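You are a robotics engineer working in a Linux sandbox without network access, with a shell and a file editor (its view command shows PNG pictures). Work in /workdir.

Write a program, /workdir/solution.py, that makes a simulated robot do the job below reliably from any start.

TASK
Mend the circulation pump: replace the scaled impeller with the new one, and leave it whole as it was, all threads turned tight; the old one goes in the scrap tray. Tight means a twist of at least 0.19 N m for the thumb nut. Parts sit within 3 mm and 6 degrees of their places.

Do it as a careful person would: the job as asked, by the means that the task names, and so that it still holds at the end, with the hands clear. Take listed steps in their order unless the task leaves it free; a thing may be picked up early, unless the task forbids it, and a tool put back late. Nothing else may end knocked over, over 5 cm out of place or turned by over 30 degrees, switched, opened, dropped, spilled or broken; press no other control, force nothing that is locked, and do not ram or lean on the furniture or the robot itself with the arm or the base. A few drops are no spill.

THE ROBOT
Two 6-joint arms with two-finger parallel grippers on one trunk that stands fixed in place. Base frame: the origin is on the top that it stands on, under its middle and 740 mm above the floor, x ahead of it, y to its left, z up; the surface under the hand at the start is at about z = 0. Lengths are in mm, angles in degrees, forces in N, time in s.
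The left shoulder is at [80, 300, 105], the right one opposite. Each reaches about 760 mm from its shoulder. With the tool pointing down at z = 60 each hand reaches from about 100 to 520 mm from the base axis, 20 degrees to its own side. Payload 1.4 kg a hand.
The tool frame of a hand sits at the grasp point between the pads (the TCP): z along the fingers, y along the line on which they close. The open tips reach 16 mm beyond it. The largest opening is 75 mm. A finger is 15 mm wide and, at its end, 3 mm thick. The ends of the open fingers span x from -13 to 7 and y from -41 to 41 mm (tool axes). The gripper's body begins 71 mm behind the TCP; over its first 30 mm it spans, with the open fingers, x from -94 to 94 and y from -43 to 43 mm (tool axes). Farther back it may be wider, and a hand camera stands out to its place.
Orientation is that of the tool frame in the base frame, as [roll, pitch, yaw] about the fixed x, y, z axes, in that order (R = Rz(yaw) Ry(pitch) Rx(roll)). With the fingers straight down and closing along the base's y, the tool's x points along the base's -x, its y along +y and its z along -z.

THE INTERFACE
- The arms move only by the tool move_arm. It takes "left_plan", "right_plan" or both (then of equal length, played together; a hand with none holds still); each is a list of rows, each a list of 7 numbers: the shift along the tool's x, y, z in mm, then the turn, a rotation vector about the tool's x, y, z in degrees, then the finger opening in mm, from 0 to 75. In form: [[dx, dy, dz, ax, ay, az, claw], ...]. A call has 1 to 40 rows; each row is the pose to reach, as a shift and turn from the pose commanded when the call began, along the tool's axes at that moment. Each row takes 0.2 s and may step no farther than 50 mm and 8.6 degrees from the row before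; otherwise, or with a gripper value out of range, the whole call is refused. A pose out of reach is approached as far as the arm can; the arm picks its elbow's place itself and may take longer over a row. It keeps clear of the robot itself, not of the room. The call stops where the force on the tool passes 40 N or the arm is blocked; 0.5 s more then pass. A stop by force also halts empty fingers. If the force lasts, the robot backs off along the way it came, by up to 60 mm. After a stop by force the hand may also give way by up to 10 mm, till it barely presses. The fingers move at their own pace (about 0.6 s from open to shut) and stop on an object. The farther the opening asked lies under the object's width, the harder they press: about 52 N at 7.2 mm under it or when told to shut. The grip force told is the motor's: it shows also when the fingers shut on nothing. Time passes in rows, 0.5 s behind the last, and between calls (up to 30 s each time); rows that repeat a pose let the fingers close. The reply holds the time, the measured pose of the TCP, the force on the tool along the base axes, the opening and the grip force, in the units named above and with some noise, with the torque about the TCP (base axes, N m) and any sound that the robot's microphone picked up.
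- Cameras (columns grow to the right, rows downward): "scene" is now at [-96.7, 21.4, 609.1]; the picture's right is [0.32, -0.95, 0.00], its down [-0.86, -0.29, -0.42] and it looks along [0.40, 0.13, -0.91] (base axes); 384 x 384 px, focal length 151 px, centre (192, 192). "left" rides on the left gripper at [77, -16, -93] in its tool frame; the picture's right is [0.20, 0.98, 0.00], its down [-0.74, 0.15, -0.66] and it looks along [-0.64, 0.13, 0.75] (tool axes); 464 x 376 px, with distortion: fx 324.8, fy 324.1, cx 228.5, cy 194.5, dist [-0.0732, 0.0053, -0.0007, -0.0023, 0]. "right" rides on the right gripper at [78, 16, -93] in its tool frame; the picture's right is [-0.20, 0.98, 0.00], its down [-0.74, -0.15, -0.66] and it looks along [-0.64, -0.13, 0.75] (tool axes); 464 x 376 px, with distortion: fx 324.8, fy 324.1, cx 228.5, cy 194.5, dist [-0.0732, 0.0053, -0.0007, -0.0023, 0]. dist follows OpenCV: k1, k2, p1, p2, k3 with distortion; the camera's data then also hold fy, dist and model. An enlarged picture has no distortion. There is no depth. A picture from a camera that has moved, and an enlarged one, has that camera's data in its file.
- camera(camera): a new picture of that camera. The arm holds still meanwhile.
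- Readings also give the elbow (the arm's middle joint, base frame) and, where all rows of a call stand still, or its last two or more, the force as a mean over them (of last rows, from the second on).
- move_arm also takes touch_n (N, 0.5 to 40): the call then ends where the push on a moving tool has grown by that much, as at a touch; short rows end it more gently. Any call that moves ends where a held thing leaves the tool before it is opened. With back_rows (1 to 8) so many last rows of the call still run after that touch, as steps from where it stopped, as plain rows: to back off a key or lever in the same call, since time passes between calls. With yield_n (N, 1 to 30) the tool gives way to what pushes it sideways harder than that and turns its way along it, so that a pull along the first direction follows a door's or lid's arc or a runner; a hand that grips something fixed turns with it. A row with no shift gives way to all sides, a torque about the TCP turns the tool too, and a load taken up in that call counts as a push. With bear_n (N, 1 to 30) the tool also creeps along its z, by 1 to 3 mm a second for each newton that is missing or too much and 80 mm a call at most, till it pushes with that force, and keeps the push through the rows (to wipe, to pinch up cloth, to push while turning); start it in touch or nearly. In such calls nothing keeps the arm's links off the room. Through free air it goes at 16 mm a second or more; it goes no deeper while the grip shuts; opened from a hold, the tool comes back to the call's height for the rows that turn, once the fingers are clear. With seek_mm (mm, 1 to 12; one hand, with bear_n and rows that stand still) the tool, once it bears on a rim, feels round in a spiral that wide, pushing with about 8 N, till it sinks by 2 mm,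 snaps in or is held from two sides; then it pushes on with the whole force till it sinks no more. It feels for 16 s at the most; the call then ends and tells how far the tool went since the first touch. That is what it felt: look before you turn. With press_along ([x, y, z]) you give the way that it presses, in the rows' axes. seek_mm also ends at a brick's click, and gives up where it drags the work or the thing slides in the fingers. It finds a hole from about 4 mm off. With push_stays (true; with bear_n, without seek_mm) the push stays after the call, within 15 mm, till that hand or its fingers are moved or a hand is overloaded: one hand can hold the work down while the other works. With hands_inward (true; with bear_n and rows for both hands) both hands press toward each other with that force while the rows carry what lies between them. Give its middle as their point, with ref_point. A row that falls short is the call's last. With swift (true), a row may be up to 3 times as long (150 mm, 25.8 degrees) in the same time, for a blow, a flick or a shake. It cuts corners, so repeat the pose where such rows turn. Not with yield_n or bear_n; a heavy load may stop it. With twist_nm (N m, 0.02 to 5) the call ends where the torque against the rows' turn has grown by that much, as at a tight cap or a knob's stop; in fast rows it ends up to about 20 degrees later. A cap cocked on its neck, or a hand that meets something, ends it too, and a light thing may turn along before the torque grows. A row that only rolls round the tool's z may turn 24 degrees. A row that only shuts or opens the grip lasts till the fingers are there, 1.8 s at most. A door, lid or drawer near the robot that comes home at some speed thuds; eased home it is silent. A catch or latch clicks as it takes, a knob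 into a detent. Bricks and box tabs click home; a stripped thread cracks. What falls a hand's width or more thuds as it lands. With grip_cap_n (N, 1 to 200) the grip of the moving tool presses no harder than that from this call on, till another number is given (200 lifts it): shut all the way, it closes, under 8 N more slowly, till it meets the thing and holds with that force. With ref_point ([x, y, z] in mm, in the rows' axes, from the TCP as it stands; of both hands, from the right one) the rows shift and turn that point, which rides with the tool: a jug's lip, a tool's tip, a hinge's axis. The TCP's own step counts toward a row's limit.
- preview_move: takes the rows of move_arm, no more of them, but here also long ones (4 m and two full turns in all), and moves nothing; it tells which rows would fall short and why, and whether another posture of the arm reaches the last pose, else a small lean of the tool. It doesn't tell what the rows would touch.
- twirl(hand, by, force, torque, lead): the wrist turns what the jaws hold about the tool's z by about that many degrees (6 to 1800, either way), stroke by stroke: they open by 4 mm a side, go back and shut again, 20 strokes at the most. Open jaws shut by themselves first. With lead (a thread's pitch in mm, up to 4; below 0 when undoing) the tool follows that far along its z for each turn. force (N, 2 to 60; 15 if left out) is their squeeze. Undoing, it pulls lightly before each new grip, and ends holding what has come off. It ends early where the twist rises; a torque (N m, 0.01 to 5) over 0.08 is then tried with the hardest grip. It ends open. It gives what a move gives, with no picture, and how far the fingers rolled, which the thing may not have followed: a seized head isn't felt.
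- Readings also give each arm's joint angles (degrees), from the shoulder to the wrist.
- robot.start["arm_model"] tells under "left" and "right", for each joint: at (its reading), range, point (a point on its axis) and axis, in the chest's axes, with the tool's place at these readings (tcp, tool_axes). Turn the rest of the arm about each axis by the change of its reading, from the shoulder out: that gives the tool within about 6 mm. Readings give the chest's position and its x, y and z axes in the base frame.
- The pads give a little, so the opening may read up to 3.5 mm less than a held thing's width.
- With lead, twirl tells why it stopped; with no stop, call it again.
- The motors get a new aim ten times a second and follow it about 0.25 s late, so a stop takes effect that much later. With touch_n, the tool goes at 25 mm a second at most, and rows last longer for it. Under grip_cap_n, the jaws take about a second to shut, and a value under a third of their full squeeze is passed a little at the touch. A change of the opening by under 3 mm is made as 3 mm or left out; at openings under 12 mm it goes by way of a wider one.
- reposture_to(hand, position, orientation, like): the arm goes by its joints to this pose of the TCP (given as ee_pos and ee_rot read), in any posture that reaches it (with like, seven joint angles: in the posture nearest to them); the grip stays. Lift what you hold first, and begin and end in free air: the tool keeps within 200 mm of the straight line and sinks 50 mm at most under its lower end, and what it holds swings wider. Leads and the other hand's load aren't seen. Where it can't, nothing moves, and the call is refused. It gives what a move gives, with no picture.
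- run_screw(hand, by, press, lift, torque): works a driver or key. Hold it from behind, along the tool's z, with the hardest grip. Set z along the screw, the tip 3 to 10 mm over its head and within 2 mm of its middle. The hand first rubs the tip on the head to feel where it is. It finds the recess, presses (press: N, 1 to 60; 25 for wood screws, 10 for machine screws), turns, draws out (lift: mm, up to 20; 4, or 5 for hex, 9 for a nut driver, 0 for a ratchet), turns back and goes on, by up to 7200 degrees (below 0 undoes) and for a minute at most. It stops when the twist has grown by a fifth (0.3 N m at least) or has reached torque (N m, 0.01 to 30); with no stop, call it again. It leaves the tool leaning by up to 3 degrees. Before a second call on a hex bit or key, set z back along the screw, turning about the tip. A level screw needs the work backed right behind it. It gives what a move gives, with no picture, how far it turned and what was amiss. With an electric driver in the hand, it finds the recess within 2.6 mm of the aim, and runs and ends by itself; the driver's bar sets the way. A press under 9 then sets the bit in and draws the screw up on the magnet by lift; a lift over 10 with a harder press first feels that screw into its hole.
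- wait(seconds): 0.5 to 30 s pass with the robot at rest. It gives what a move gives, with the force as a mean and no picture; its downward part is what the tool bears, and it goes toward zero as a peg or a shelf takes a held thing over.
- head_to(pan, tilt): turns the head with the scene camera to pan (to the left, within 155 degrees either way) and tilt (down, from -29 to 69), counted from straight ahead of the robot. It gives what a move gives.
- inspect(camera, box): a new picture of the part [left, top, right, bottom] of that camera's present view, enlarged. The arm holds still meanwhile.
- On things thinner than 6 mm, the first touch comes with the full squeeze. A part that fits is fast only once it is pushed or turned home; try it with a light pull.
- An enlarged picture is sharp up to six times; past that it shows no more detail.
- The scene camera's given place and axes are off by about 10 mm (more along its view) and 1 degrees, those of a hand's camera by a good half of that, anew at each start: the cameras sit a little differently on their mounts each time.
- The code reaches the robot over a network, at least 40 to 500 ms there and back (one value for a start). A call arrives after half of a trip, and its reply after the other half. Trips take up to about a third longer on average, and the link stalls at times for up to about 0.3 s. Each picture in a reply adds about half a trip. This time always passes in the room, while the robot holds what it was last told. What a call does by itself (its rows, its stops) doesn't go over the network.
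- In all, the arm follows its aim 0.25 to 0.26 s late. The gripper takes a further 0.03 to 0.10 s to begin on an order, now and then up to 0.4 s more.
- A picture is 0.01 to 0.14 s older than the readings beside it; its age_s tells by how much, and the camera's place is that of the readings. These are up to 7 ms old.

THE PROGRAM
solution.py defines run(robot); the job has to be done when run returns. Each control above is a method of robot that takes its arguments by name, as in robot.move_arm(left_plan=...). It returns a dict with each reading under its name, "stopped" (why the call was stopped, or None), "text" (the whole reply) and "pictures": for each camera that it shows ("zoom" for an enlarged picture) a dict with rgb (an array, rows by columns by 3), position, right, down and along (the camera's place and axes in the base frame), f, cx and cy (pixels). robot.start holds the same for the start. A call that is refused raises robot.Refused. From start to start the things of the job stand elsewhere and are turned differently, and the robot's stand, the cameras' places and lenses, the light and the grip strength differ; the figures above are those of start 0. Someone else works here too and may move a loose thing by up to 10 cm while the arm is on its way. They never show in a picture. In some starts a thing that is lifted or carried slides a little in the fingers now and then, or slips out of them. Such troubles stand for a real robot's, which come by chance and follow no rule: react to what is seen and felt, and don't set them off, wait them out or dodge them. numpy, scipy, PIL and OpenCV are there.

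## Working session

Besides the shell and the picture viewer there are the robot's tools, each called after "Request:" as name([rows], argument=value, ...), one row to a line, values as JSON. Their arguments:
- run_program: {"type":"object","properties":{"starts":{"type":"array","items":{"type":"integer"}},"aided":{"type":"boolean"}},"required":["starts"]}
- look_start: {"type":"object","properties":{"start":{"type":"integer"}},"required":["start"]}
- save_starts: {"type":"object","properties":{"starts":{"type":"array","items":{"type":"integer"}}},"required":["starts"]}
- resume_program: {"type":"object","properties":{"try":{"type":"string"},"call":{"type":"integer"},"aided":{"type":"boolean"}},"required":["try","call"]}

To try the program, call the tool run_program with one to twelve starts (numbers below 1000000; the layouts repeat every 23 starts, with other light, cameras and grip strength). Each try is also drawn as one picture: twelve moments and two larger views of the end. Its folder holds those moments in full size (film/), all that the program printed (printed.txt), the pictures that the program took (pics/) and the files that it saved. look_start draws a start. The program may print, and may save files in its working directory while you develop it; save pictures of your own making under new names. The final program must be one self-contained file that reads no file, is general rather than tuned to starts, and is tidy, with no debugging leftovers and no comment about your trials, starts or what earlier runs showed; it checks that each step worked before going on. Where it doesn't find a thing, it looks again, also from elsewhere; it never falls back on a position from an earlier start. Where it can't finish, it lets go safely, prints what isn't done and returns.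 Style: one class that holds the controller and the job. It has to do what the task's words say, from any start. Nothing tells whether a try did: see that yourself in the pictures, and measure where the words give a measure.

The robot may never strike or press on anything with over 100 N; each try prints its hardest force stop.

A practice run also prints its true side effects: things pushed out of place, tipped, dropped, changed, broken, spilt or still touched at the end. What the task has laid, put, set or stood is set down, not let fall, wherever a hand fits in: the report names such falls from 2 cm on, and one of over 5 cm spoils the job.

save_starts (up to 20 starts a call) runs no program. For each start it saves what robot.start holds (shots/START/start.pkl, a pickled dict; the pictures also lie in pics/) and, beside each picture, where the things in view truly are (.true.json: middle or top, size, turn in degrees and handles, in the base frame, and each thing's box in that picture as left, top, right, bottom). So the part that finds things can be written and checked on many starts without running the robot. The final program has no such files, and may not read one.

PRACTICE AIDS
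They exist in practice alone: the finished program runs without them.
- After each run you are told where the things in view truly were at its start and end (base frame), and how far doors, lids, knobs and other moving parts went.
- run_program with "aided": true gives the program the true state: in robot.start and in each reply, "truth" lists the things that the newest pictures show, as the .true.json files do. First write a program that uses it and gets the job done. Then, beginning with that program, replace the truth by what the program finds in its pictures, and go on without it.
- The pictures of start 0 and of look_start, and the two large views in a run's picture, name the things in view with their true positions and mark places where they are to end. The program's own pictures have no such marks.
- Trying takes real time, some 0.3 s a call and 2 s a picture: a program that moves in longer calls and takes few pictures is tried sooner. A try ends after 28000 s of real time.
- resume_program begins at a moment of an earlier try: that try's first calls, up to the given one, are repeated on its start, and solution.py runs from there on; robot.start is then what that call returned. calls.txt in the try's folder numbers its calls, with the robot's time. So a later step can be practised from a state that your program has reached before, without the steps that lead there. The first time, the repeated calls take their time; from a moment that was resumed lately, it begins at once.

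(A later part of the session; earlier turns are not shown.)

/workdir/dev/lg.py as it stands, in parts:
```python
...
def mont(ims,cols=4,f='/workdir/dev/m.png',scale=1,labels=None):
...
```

```bash
cd /workdir; for d in runs/025_start*; do echo "$d: printed=[$(cat $d/printed.txt | head -5)]"; done; ls runs/025_start112 runs/025_start112/film; ls runs/025_start112/pics | wc -l; tail -25 runs/025_start112/calls.txt | cut -c1-260
```

```text
runs/025_start112: printed=[]
runs/025_start113: printed=[]
runs/025_start114: printed=[]
runs/025_start115: printed=[]
runs/025_start116: printed=[]
runs/025_start117: printed=[]
runs/025_start118: printed=[]
runs/025_start119: printed=[]
runs/025_start120: printed=[]
runs/025_start121: printed=[]
runs/025_start122: printed=[]
runs/025_start123: printed=[]
runs/025_start112:
calls.txt
film
film.png
pics
printed.txt
solution.py

runs/025_start112/film:
00_0s.png
01_52s.png
02_92s.png
03_132s.png
04_186s.png
05_262s.png
06_325s.png
07_452s.png
08_621s.png
09_806s.png
10_895s.png
11_1042s.png
326
789 1009.8 s move_arm
790 1009.9 s camera
791 1011.9 s move_arm
792 1013.2 s move_arm
793 1014.8 s move_arm
794 1014.9 s camera
795 1016.1 s move_arm
796 1017.3 s move_arm
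797 1018.5 s move_arm
798 1019.7 s move_arm
799 1020.9 s move_arm
800 1022.1 s move_arm
801 1023.3 s move_arm
802 1024.5 s move_arm
803 1025.7 s move_arm
804 1027.6 s move_arm
805 1029.1 s move_arm
806 1030.1 s move_arm
807 1030.2 s camera
808 1033.5 s move_arm
809 1034.4 s move_arm
810 1034.5 s camera
811 1036.1 s move_arm
812 1037.1 s move_arm
813 1042.4 s move_arm
```

View /workdir/runs/025_start114/film.png

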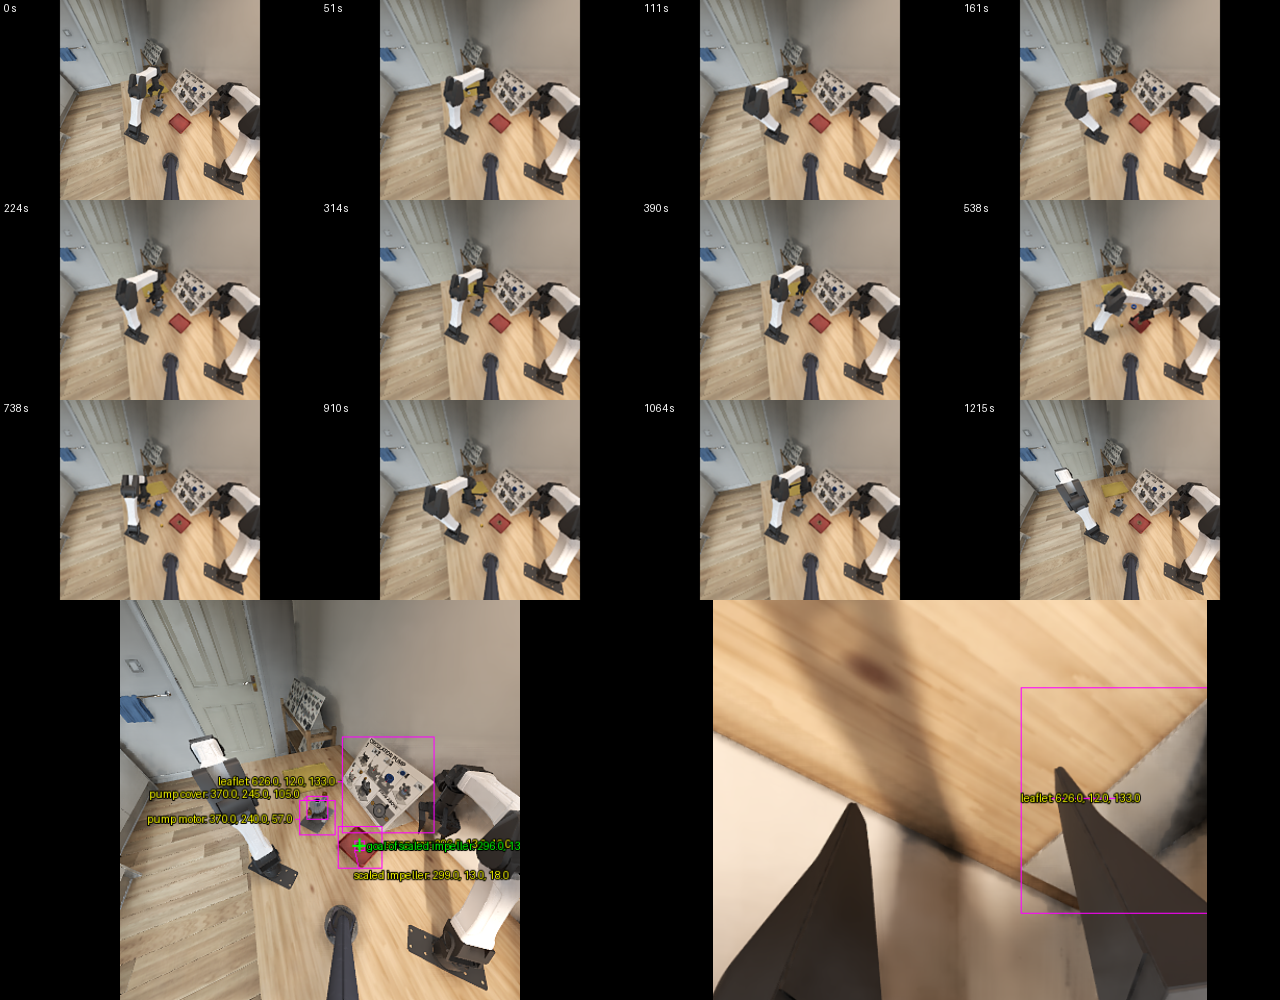

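```bash
cd /workdir; cp solution.py dev/solution_run025.py; ls runs/025_start112/pics | tail -12; ls runs/025_start112/pics | head -4; cat runs/025_start112/pics/$(ls runs/025_start112/pics | grep json | tail -1) | head -c 900; echo; cat > /tmp/mont.py <<'EOF'
import glob,sys,cv2,numpy as np,os
rows=[]
for s in range(112,124):
    f=sorted(glob.glob(f'/workdir/runs/025_start{s}/pics/*_left.png'))
    im=cv2.imread(f[-2]); im=cv2.resize(im,(386,313))
    cv2.putText(im,f'{s} {os.path.basename(f[-2])}',(5,18),0,0.55,(0,255,255),2)
    rows.append(im)
cv2.imwrite('/tmp/m_end.png',np.vstack([np.hstack(rows[k:k+4]) for k in (0,4,8)]))
EOF
python /tmp/mont.py
```

```text
834_left.json
834_left.png
838_left.json
838_left.png
842_left.json
842_left.png
846_left.json
846_left.png
859_left.json
859_left.png
862_left.json
862_left.png
000_left.json
000_left.png
000_right.json
000_right.png
{"position": [175.5, 80.3, 253.5], "right": [0.7806, 0.6249, -0.01], "down": [0.4369, -0.5342, 0.7237], "along": [0.4469, -0.5692, -0.6901], "f": 324.8, "cx": 228.5, "cy": 194.5, "fy": 324.1, "dist": [-0.0732, 0.0053, -0.0007, -0.0023, 0], "model": "radial", "age_s": 0.04}
```

View /tmp/m_end.png

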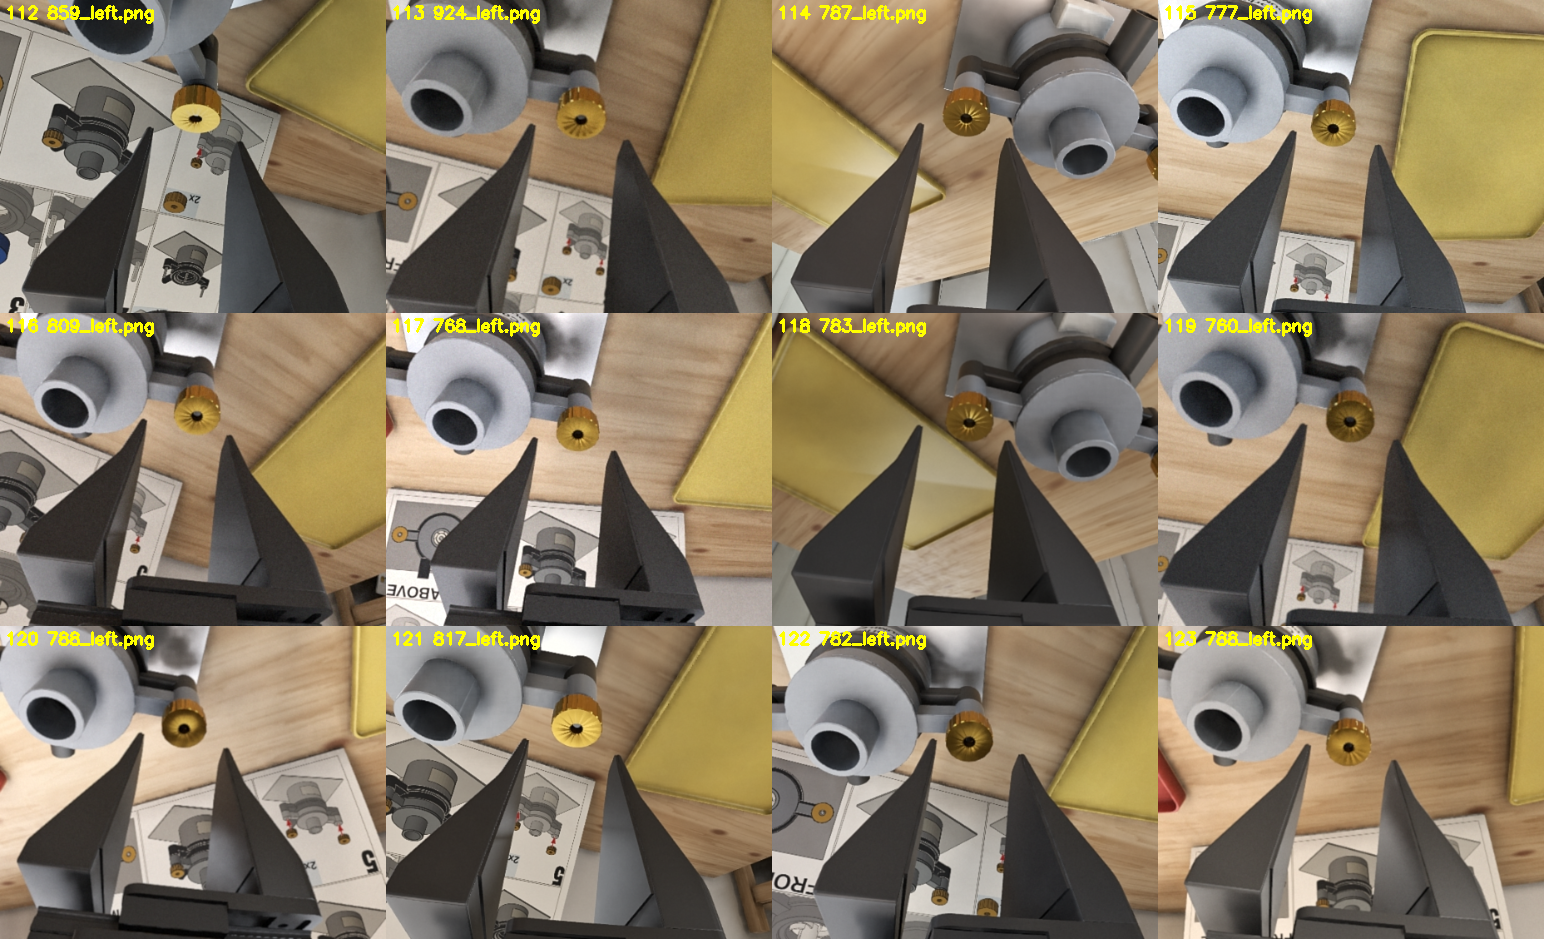

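```bash
cd /workdir; cat > /tmp/mont2.py <<'EOF'
import glob,sys,cv2,numpy as np,os,json
run=sys.argv[1]; starts=list(map(int,sys.argv[2:]))
ring=[];nut=[]
for s in starts:
    d=f'/workdir/runs/{run}_start{s}'
    calls=[l.split() for l in open(d+'/calls.txt')]
    calls=[c for c in calls if c and c[0].isdigit()]
    ins=[(int(c[0]),float(c[1])) for c in calls if c[3]=='inspect']
    groups=[]
    for n,t in ins:
        if groups and n-groups[-1][-1][0]<=1: groups[-1].append((n,t))
        else: groups.append([(n,t)])
    print(s,'calls',len(calls),'inspects',[(g[0][0],int(g[0][1]),len(g)) for g in groups])
    f=sorted(glob.glob(d+'/pics/*_left.png'),key=lambda p:int(os.path.basename(p).split('_')[0]))
    ims=[cv2.imread(p) for p in f]
    blue=[int(((i[...,0].astype(int)>1.5*i[...,2].astype(int)+10)&(i[...,0]>1.25*i[...,1].astype(int))).sum()) for i in ims]
    k=max(k for k,b in enumerate(blue) if b>4000)
    def tile(k):
        im=cv2.resize(ims[k],(386,313)); cv2.putText(im,f'{s} {os.path.basename(f[k])}',(5,18),0,0.55,(0,255,255),2); return im
    ring.append(tile(k))
while len(ring)%4: ring.append(0*ring[0])
cv2.imwrite('/tmp/m_ring.png',np.vstack([np.hstack(ring[k:k+4]) for k in range(0,len(ring),4)]))
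EOF
python /tmp/mont2.py 025 112 113 114 115 116 117 118 119 120 121 122 123
```

```text
112 calls 813 inspects [(3, 4, 8), (30, 76, 1)]
113 calls 874 inspects [(3, 5, 8), (30, 86, 1), (121, 245, 1), (132, 265, 2), (142, 290, 1), (476, 780, 1), (592, 936, 1), (626, 989, 1), (747, 1191, 1)]
114 calls 738 inspects [(3, 5, 6), (28, 86, 1)]
115 calls 731 inspects [(3, 5, 6), (29, 86, 1)]
116 calls 764 inspects [(3, 4, 6), (28, 73, 1)]
117 calls 721 inspects [(3, 4, 6), (28, 79, 1)]
118 calls 736 inspects [(3, 3, 6), (28, 72, 1), (384, 514, 1)]
119 calls 714 inspects [(3, 5, 6), (28, 77, 1)]
120 calls 743 inspects [(3, 4, 8), (30, 75, 1), (461, 592, 1)]
121 calls 771 inspects [(3, 5, 6), (29, 80, 1)]
122 calls 737 inspects [(3, 5, 6), (32, 80, 1)]
123 calls 741 inspects [(3, 5, 6), (28, 79, 1), (616, 891, 1)]
```

View /tmp/m_ring.png

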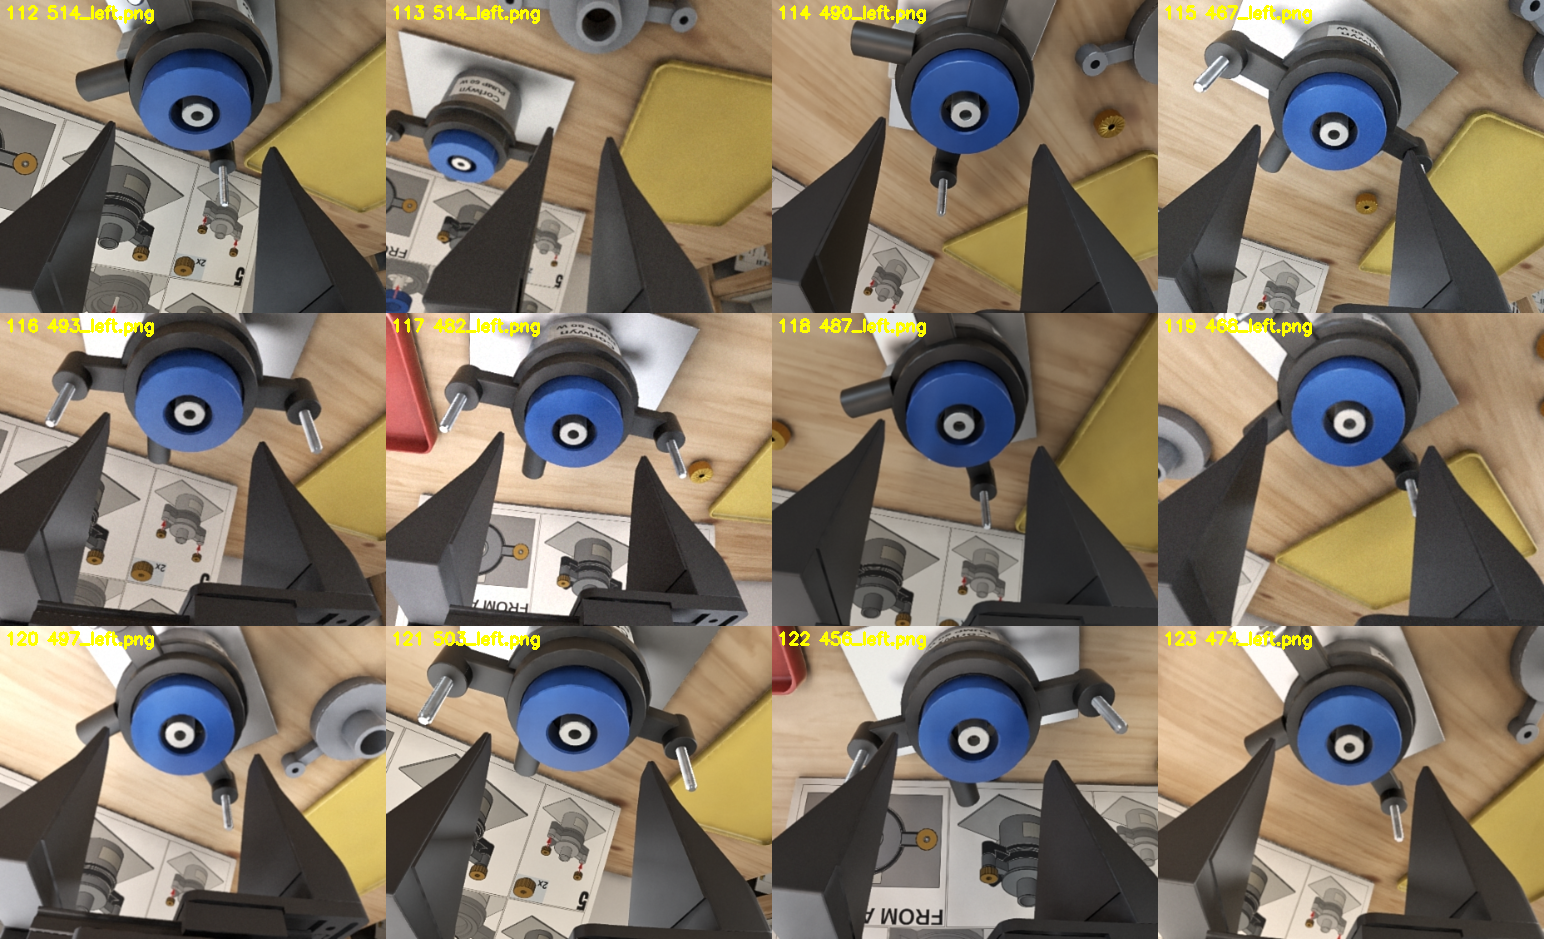

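```bash
cd /workdir; cat > /tmp/seq.py <<'EOF'
import glob,sys,cv2,numpy as np,os
def files(run,s):
    return sorted(glob.glob(f'/workdir/runs/{run}_start{s}/pics/*.png'),key=lambda p:int(os.path.basename(p).split('_')[0]))
def tile(p,s):
    im=cv2.resize(cv2.imread(p),(290,235)); cv2.putText(im,f'{s} {os.path.basename(p)[:-4]}',(5,16),0,0.5,(0,255,255),2); return im
run,out=sys.argv[1:3]; T=[]
for a in sys.argv[3:]:
    s,lo,hi=map(int,a.split(':'))
    T+=[tile(p,s) for p in files(run,s) if lo<=int(os.path.basename(p).split('_')[0])<=hi]
while len(T)%6: T.append(0*T[0])
cv2.imwrite(out,np.vstack([np.hstack(T[k:k+6]) for k in range(0,len(T),6)]))
EOF
for s in 113 118 120 123; do echo $s $(ls runs/025_start$s/pics | grep 'zoom.png' | sort -n | tr '\n' ' '); done; python /tmp/seq.py 025 /tmp/a.png 113:95:175
```

```text
113 003_zoom.png 004_zoom.png 005_zoom.png 006_zoom.png 007_zoom.png 008_zoom.png 009_zoom.png 010_zoom.png 037_zoom.png 145_zoom.png 157_zoom.png 158_zoom.png 169_zoom.png 521_zoom.png 641_zoom.png 676_zoom.png 800_zoom.png
118 003_zoom.png 004_zoom.png 005_zoom.png 006_zoom.png 007_zoom.png 008_zoom.png 034_zoom.png 423_zoom.png
120 003_zoom.png 004_zoom.png 005_zoom.png 006_zoom.png 007_zoom.png 008_zoom.png 009_zoom.png 010_zoom.png 036_zoom.png 502_zoom.png
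123 003_zoom.png 004_zoom.png 005_zoom.png 006_zoom.png 007_zoom.png 008_zoom.png 034_zoom.png 664_zoom.png
```

View /tmp/a.png

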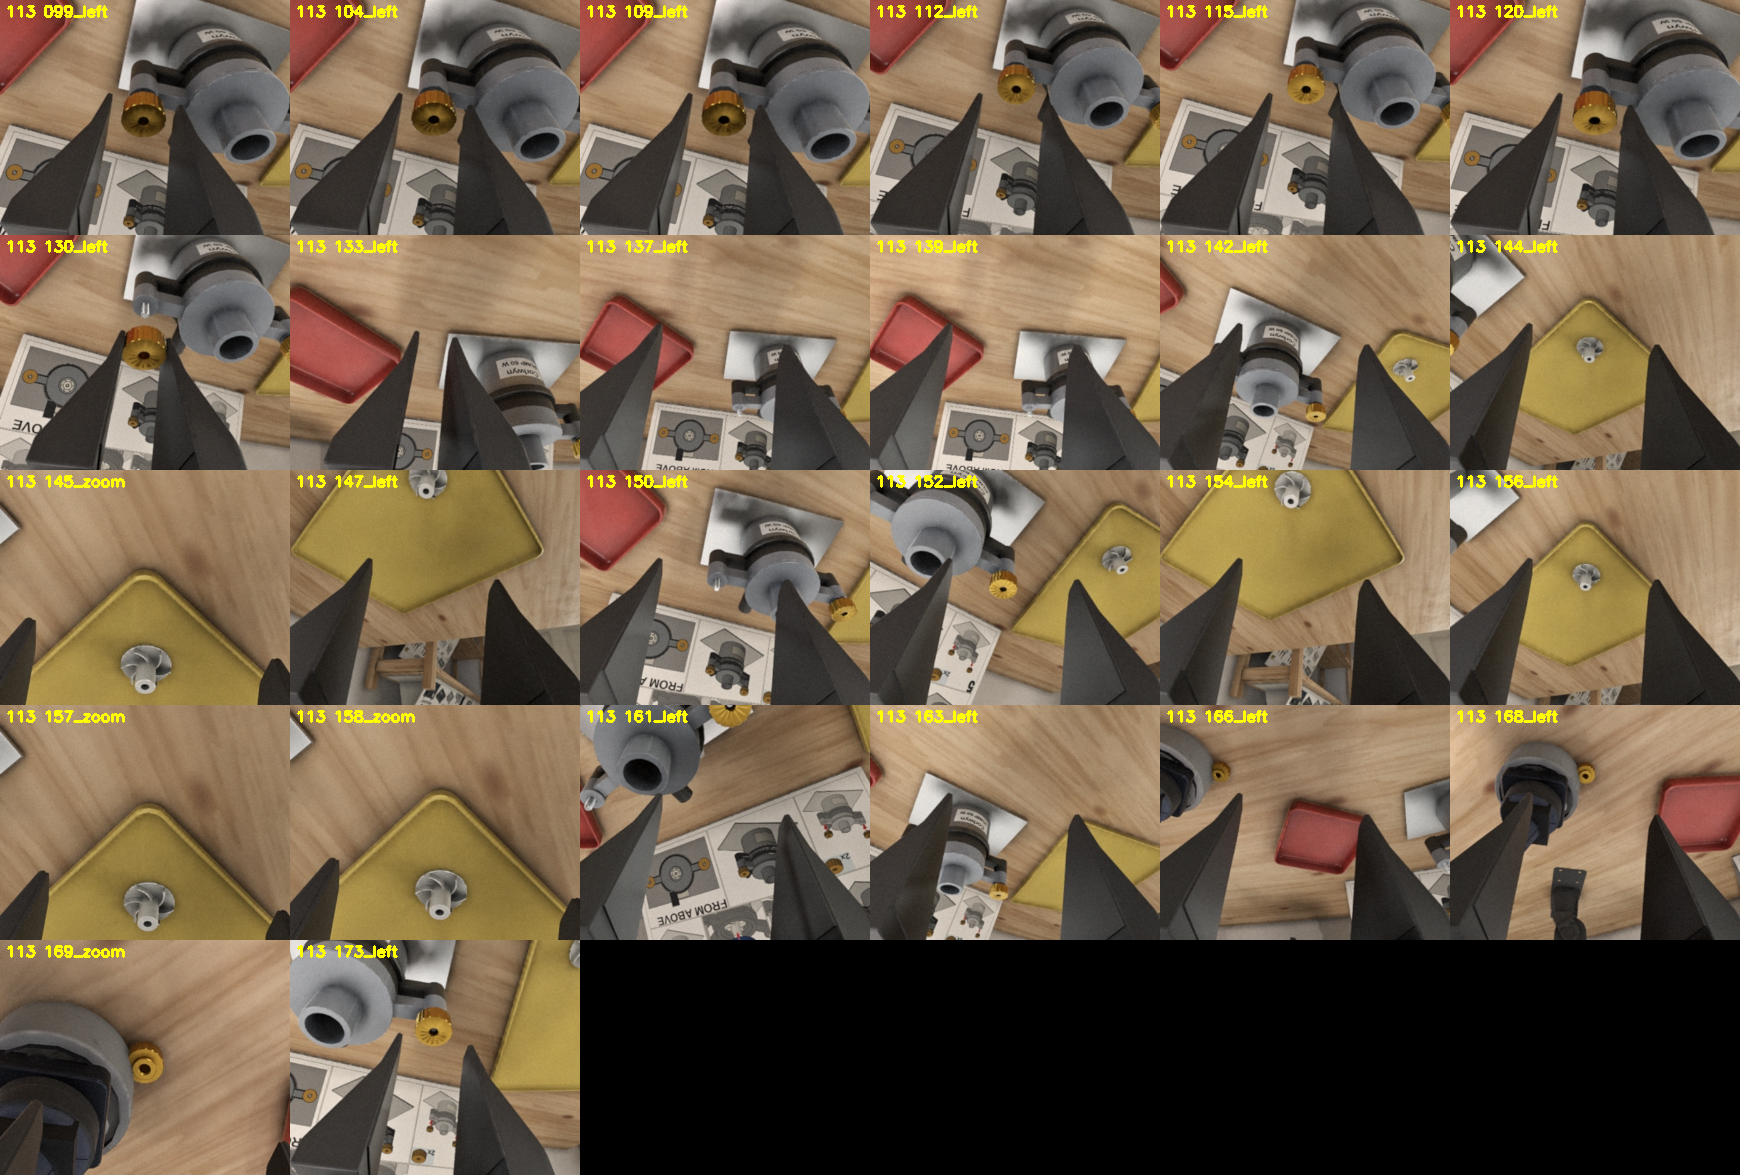

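```bash
cd /workdir; python /tmp/seq.py 025 /tmp/a.png 113:514:530 113:630:700 113:795:805; python /tmp/seq.py 025 /tmp/b.png 118:405:435 120:497:515 123:655:678; python -c "
import cv2
for n in 'ab': print(cv2.imread(f'/tmp/{n}.png').shape)"
```

```text
(940, 1740, 3)
(705, 1740, 3)
```

View /tmp/a.png

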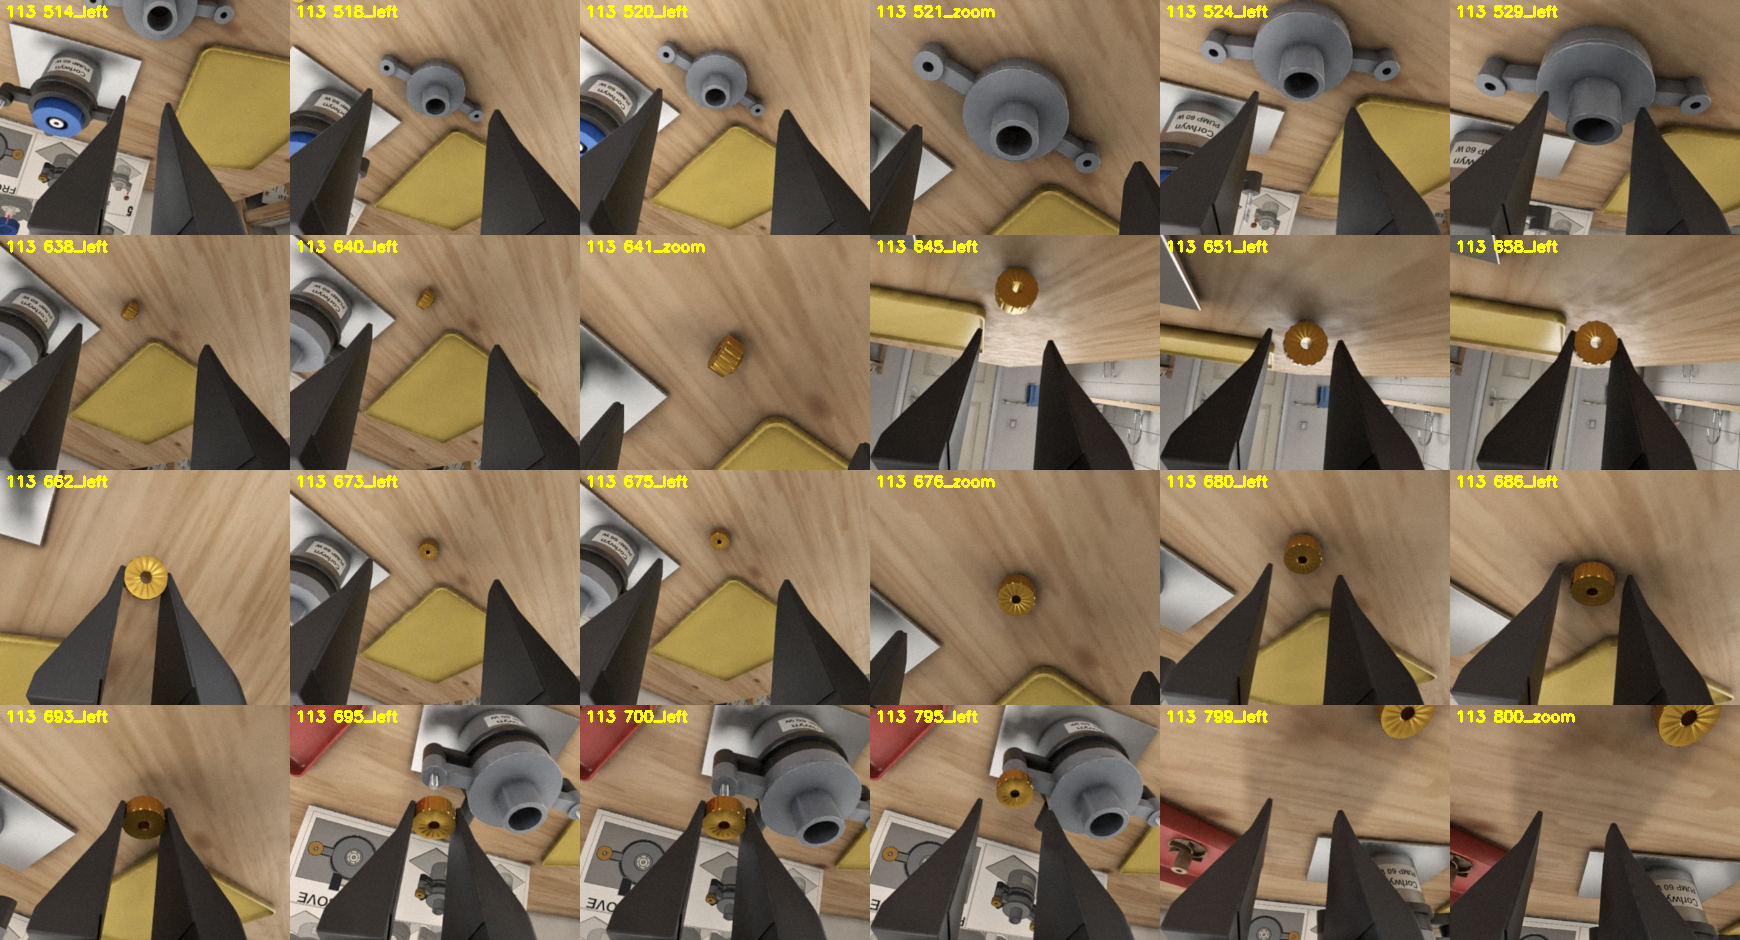

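View /tmp/b.png

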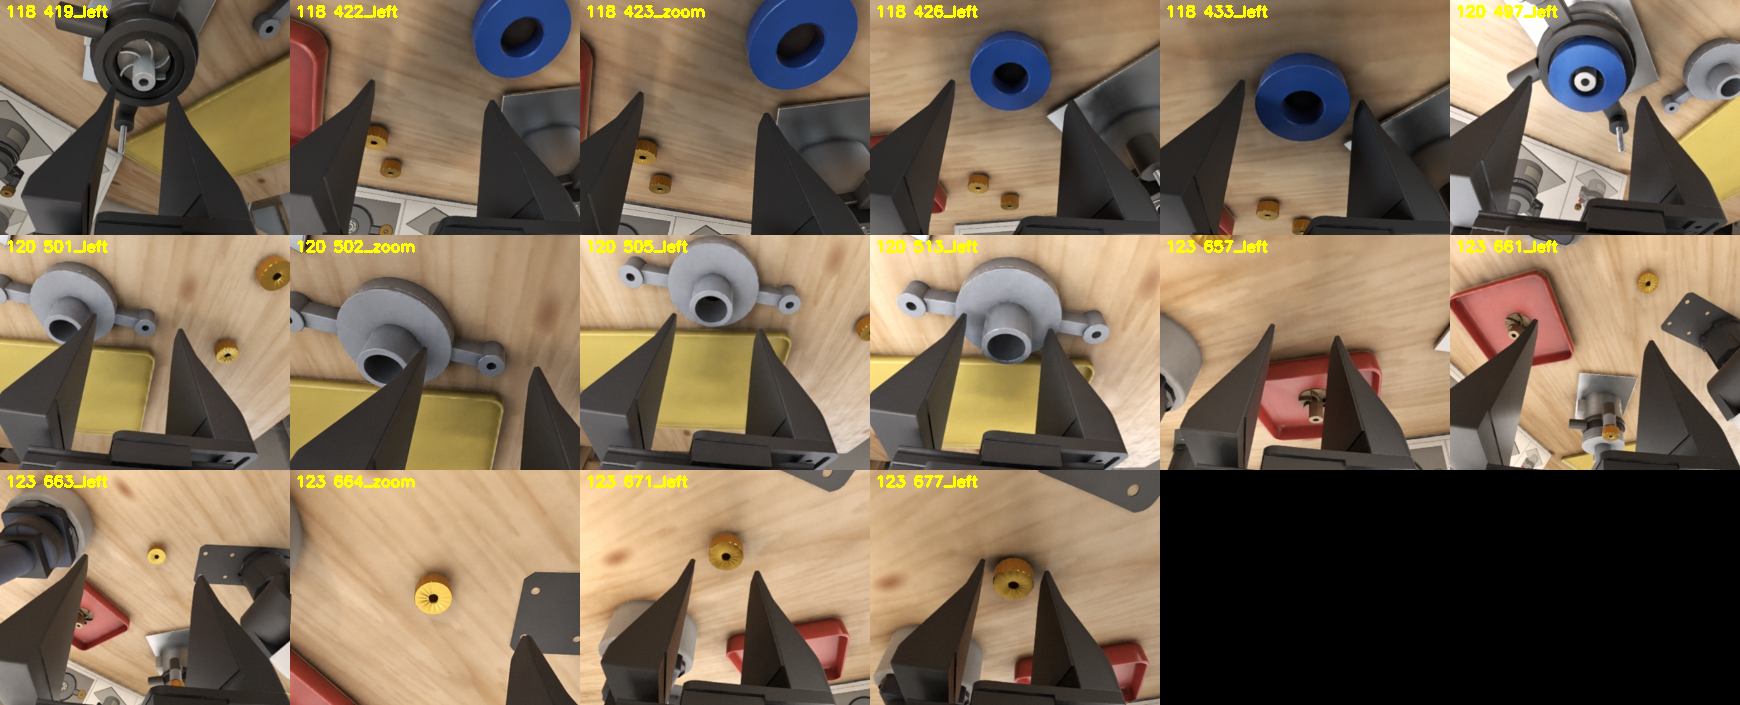

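```bash
cd /workdir
cp /tmp/mont.py /tmp/mont2.py /tmp/seq.py dev/; cat > dev/nuts.py <<'EOF'
# the picture after each nut's last tightening (nine or more move_arm calls in a row late in the job), and the last one
import glob,sys,cv2,numpy as np,os
run=sys.argv[1]; T=[]
for s in map(int,sys.argv[2:]):
    d=f'/workdir/runs/{run}_start{s}'
    calls=[c for c in (l.split() for l in open(d+'/calls.txt')) if c and c[0].isdigit()]
    cams=[k for k,c in enumerate(calls) if c[3]=='camera']
    pics=sorted((p for p in glob.glob(d+'/pics/*.png') if 'zoom' not in p and not os.path.basename(p).startswith('000')),key=lambda p:int(os.path.basename(p).split('_')[0]))
    assert len(pics)==len(cams),(len(pics),len(cams))
    hits=[]
    for j in range(1,len(cams)):
        t=np.array([float(c[1]) for c in calls[cams[j-1]+1:cams[j]]]); 
        if len(t)>=11 and j>len(cams)*0.55:
            dt=np.diff(t)[:8]
            if np.std(dt)<0.2 and 1.0<dt.mean()<1.8: hits.append(j)
    print(s,[os.path.basename(pics[j]) for j in hits])
    j=max([h for h in hits if h<hits[-1]-8] or hits[:1])
    for k in (j,hits[-1]):
        im=cv2.resize(cv2.imread(pics[k]),(290,235)); cv2.putText(im,f'{s} {os.path.basename(pics[k])[:-4]}',(5,16),0,0.5,(0,255,255),2); T.append(im)
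while len(T)%6: T.append(0*T[0])
cv2.imwrite('/tmp/m_nuts.png',np.vstack([np.hstack(T[k:k+6]) for k in range(0,len(T),6)]))
EOF
python dev/nuts.py 025 $(seq 112 123)
```

```text
112 ['691_left.png', '859_left.png']
113 ['589_left.png', '728_left.png', '795_left.png', '857_left.png', '924_left.png']
114 ['446_left.png', '548_left.png', '598_left.png', '667_left.png', '715_left.png', '787_left.png']
115 ['422_left.png', '521_left.png', '570_left.png', '642_left.png', '656_left.png', '709_left.png', '777_left.png']
116 ['682_left.png', '809_left.png']
117 ['434_left.png', '482_left.png', '531_left.png', '579_left.png', '649_left.png', '700_left.png', '768_left.png']
118 ['652_left.png', '665_left.png', '783_left.png']
119 ['527_left.png', '574_left.png', '643_left.png', '692_left.png', '760_left.png']
120 ['669_left.png', '788_left.png']
121 ['451_left.png', '503_left.png', '552_left.png', '602_left.png', '677_left.png', '727_left.png', '817_left.png']
122 ['649_left.png', '661_left.png', '782_left.png']
123 ['474_left.png', '529_left.png', '586_left.png', '653_left.png', '719_left.png', '788_left.png']
```

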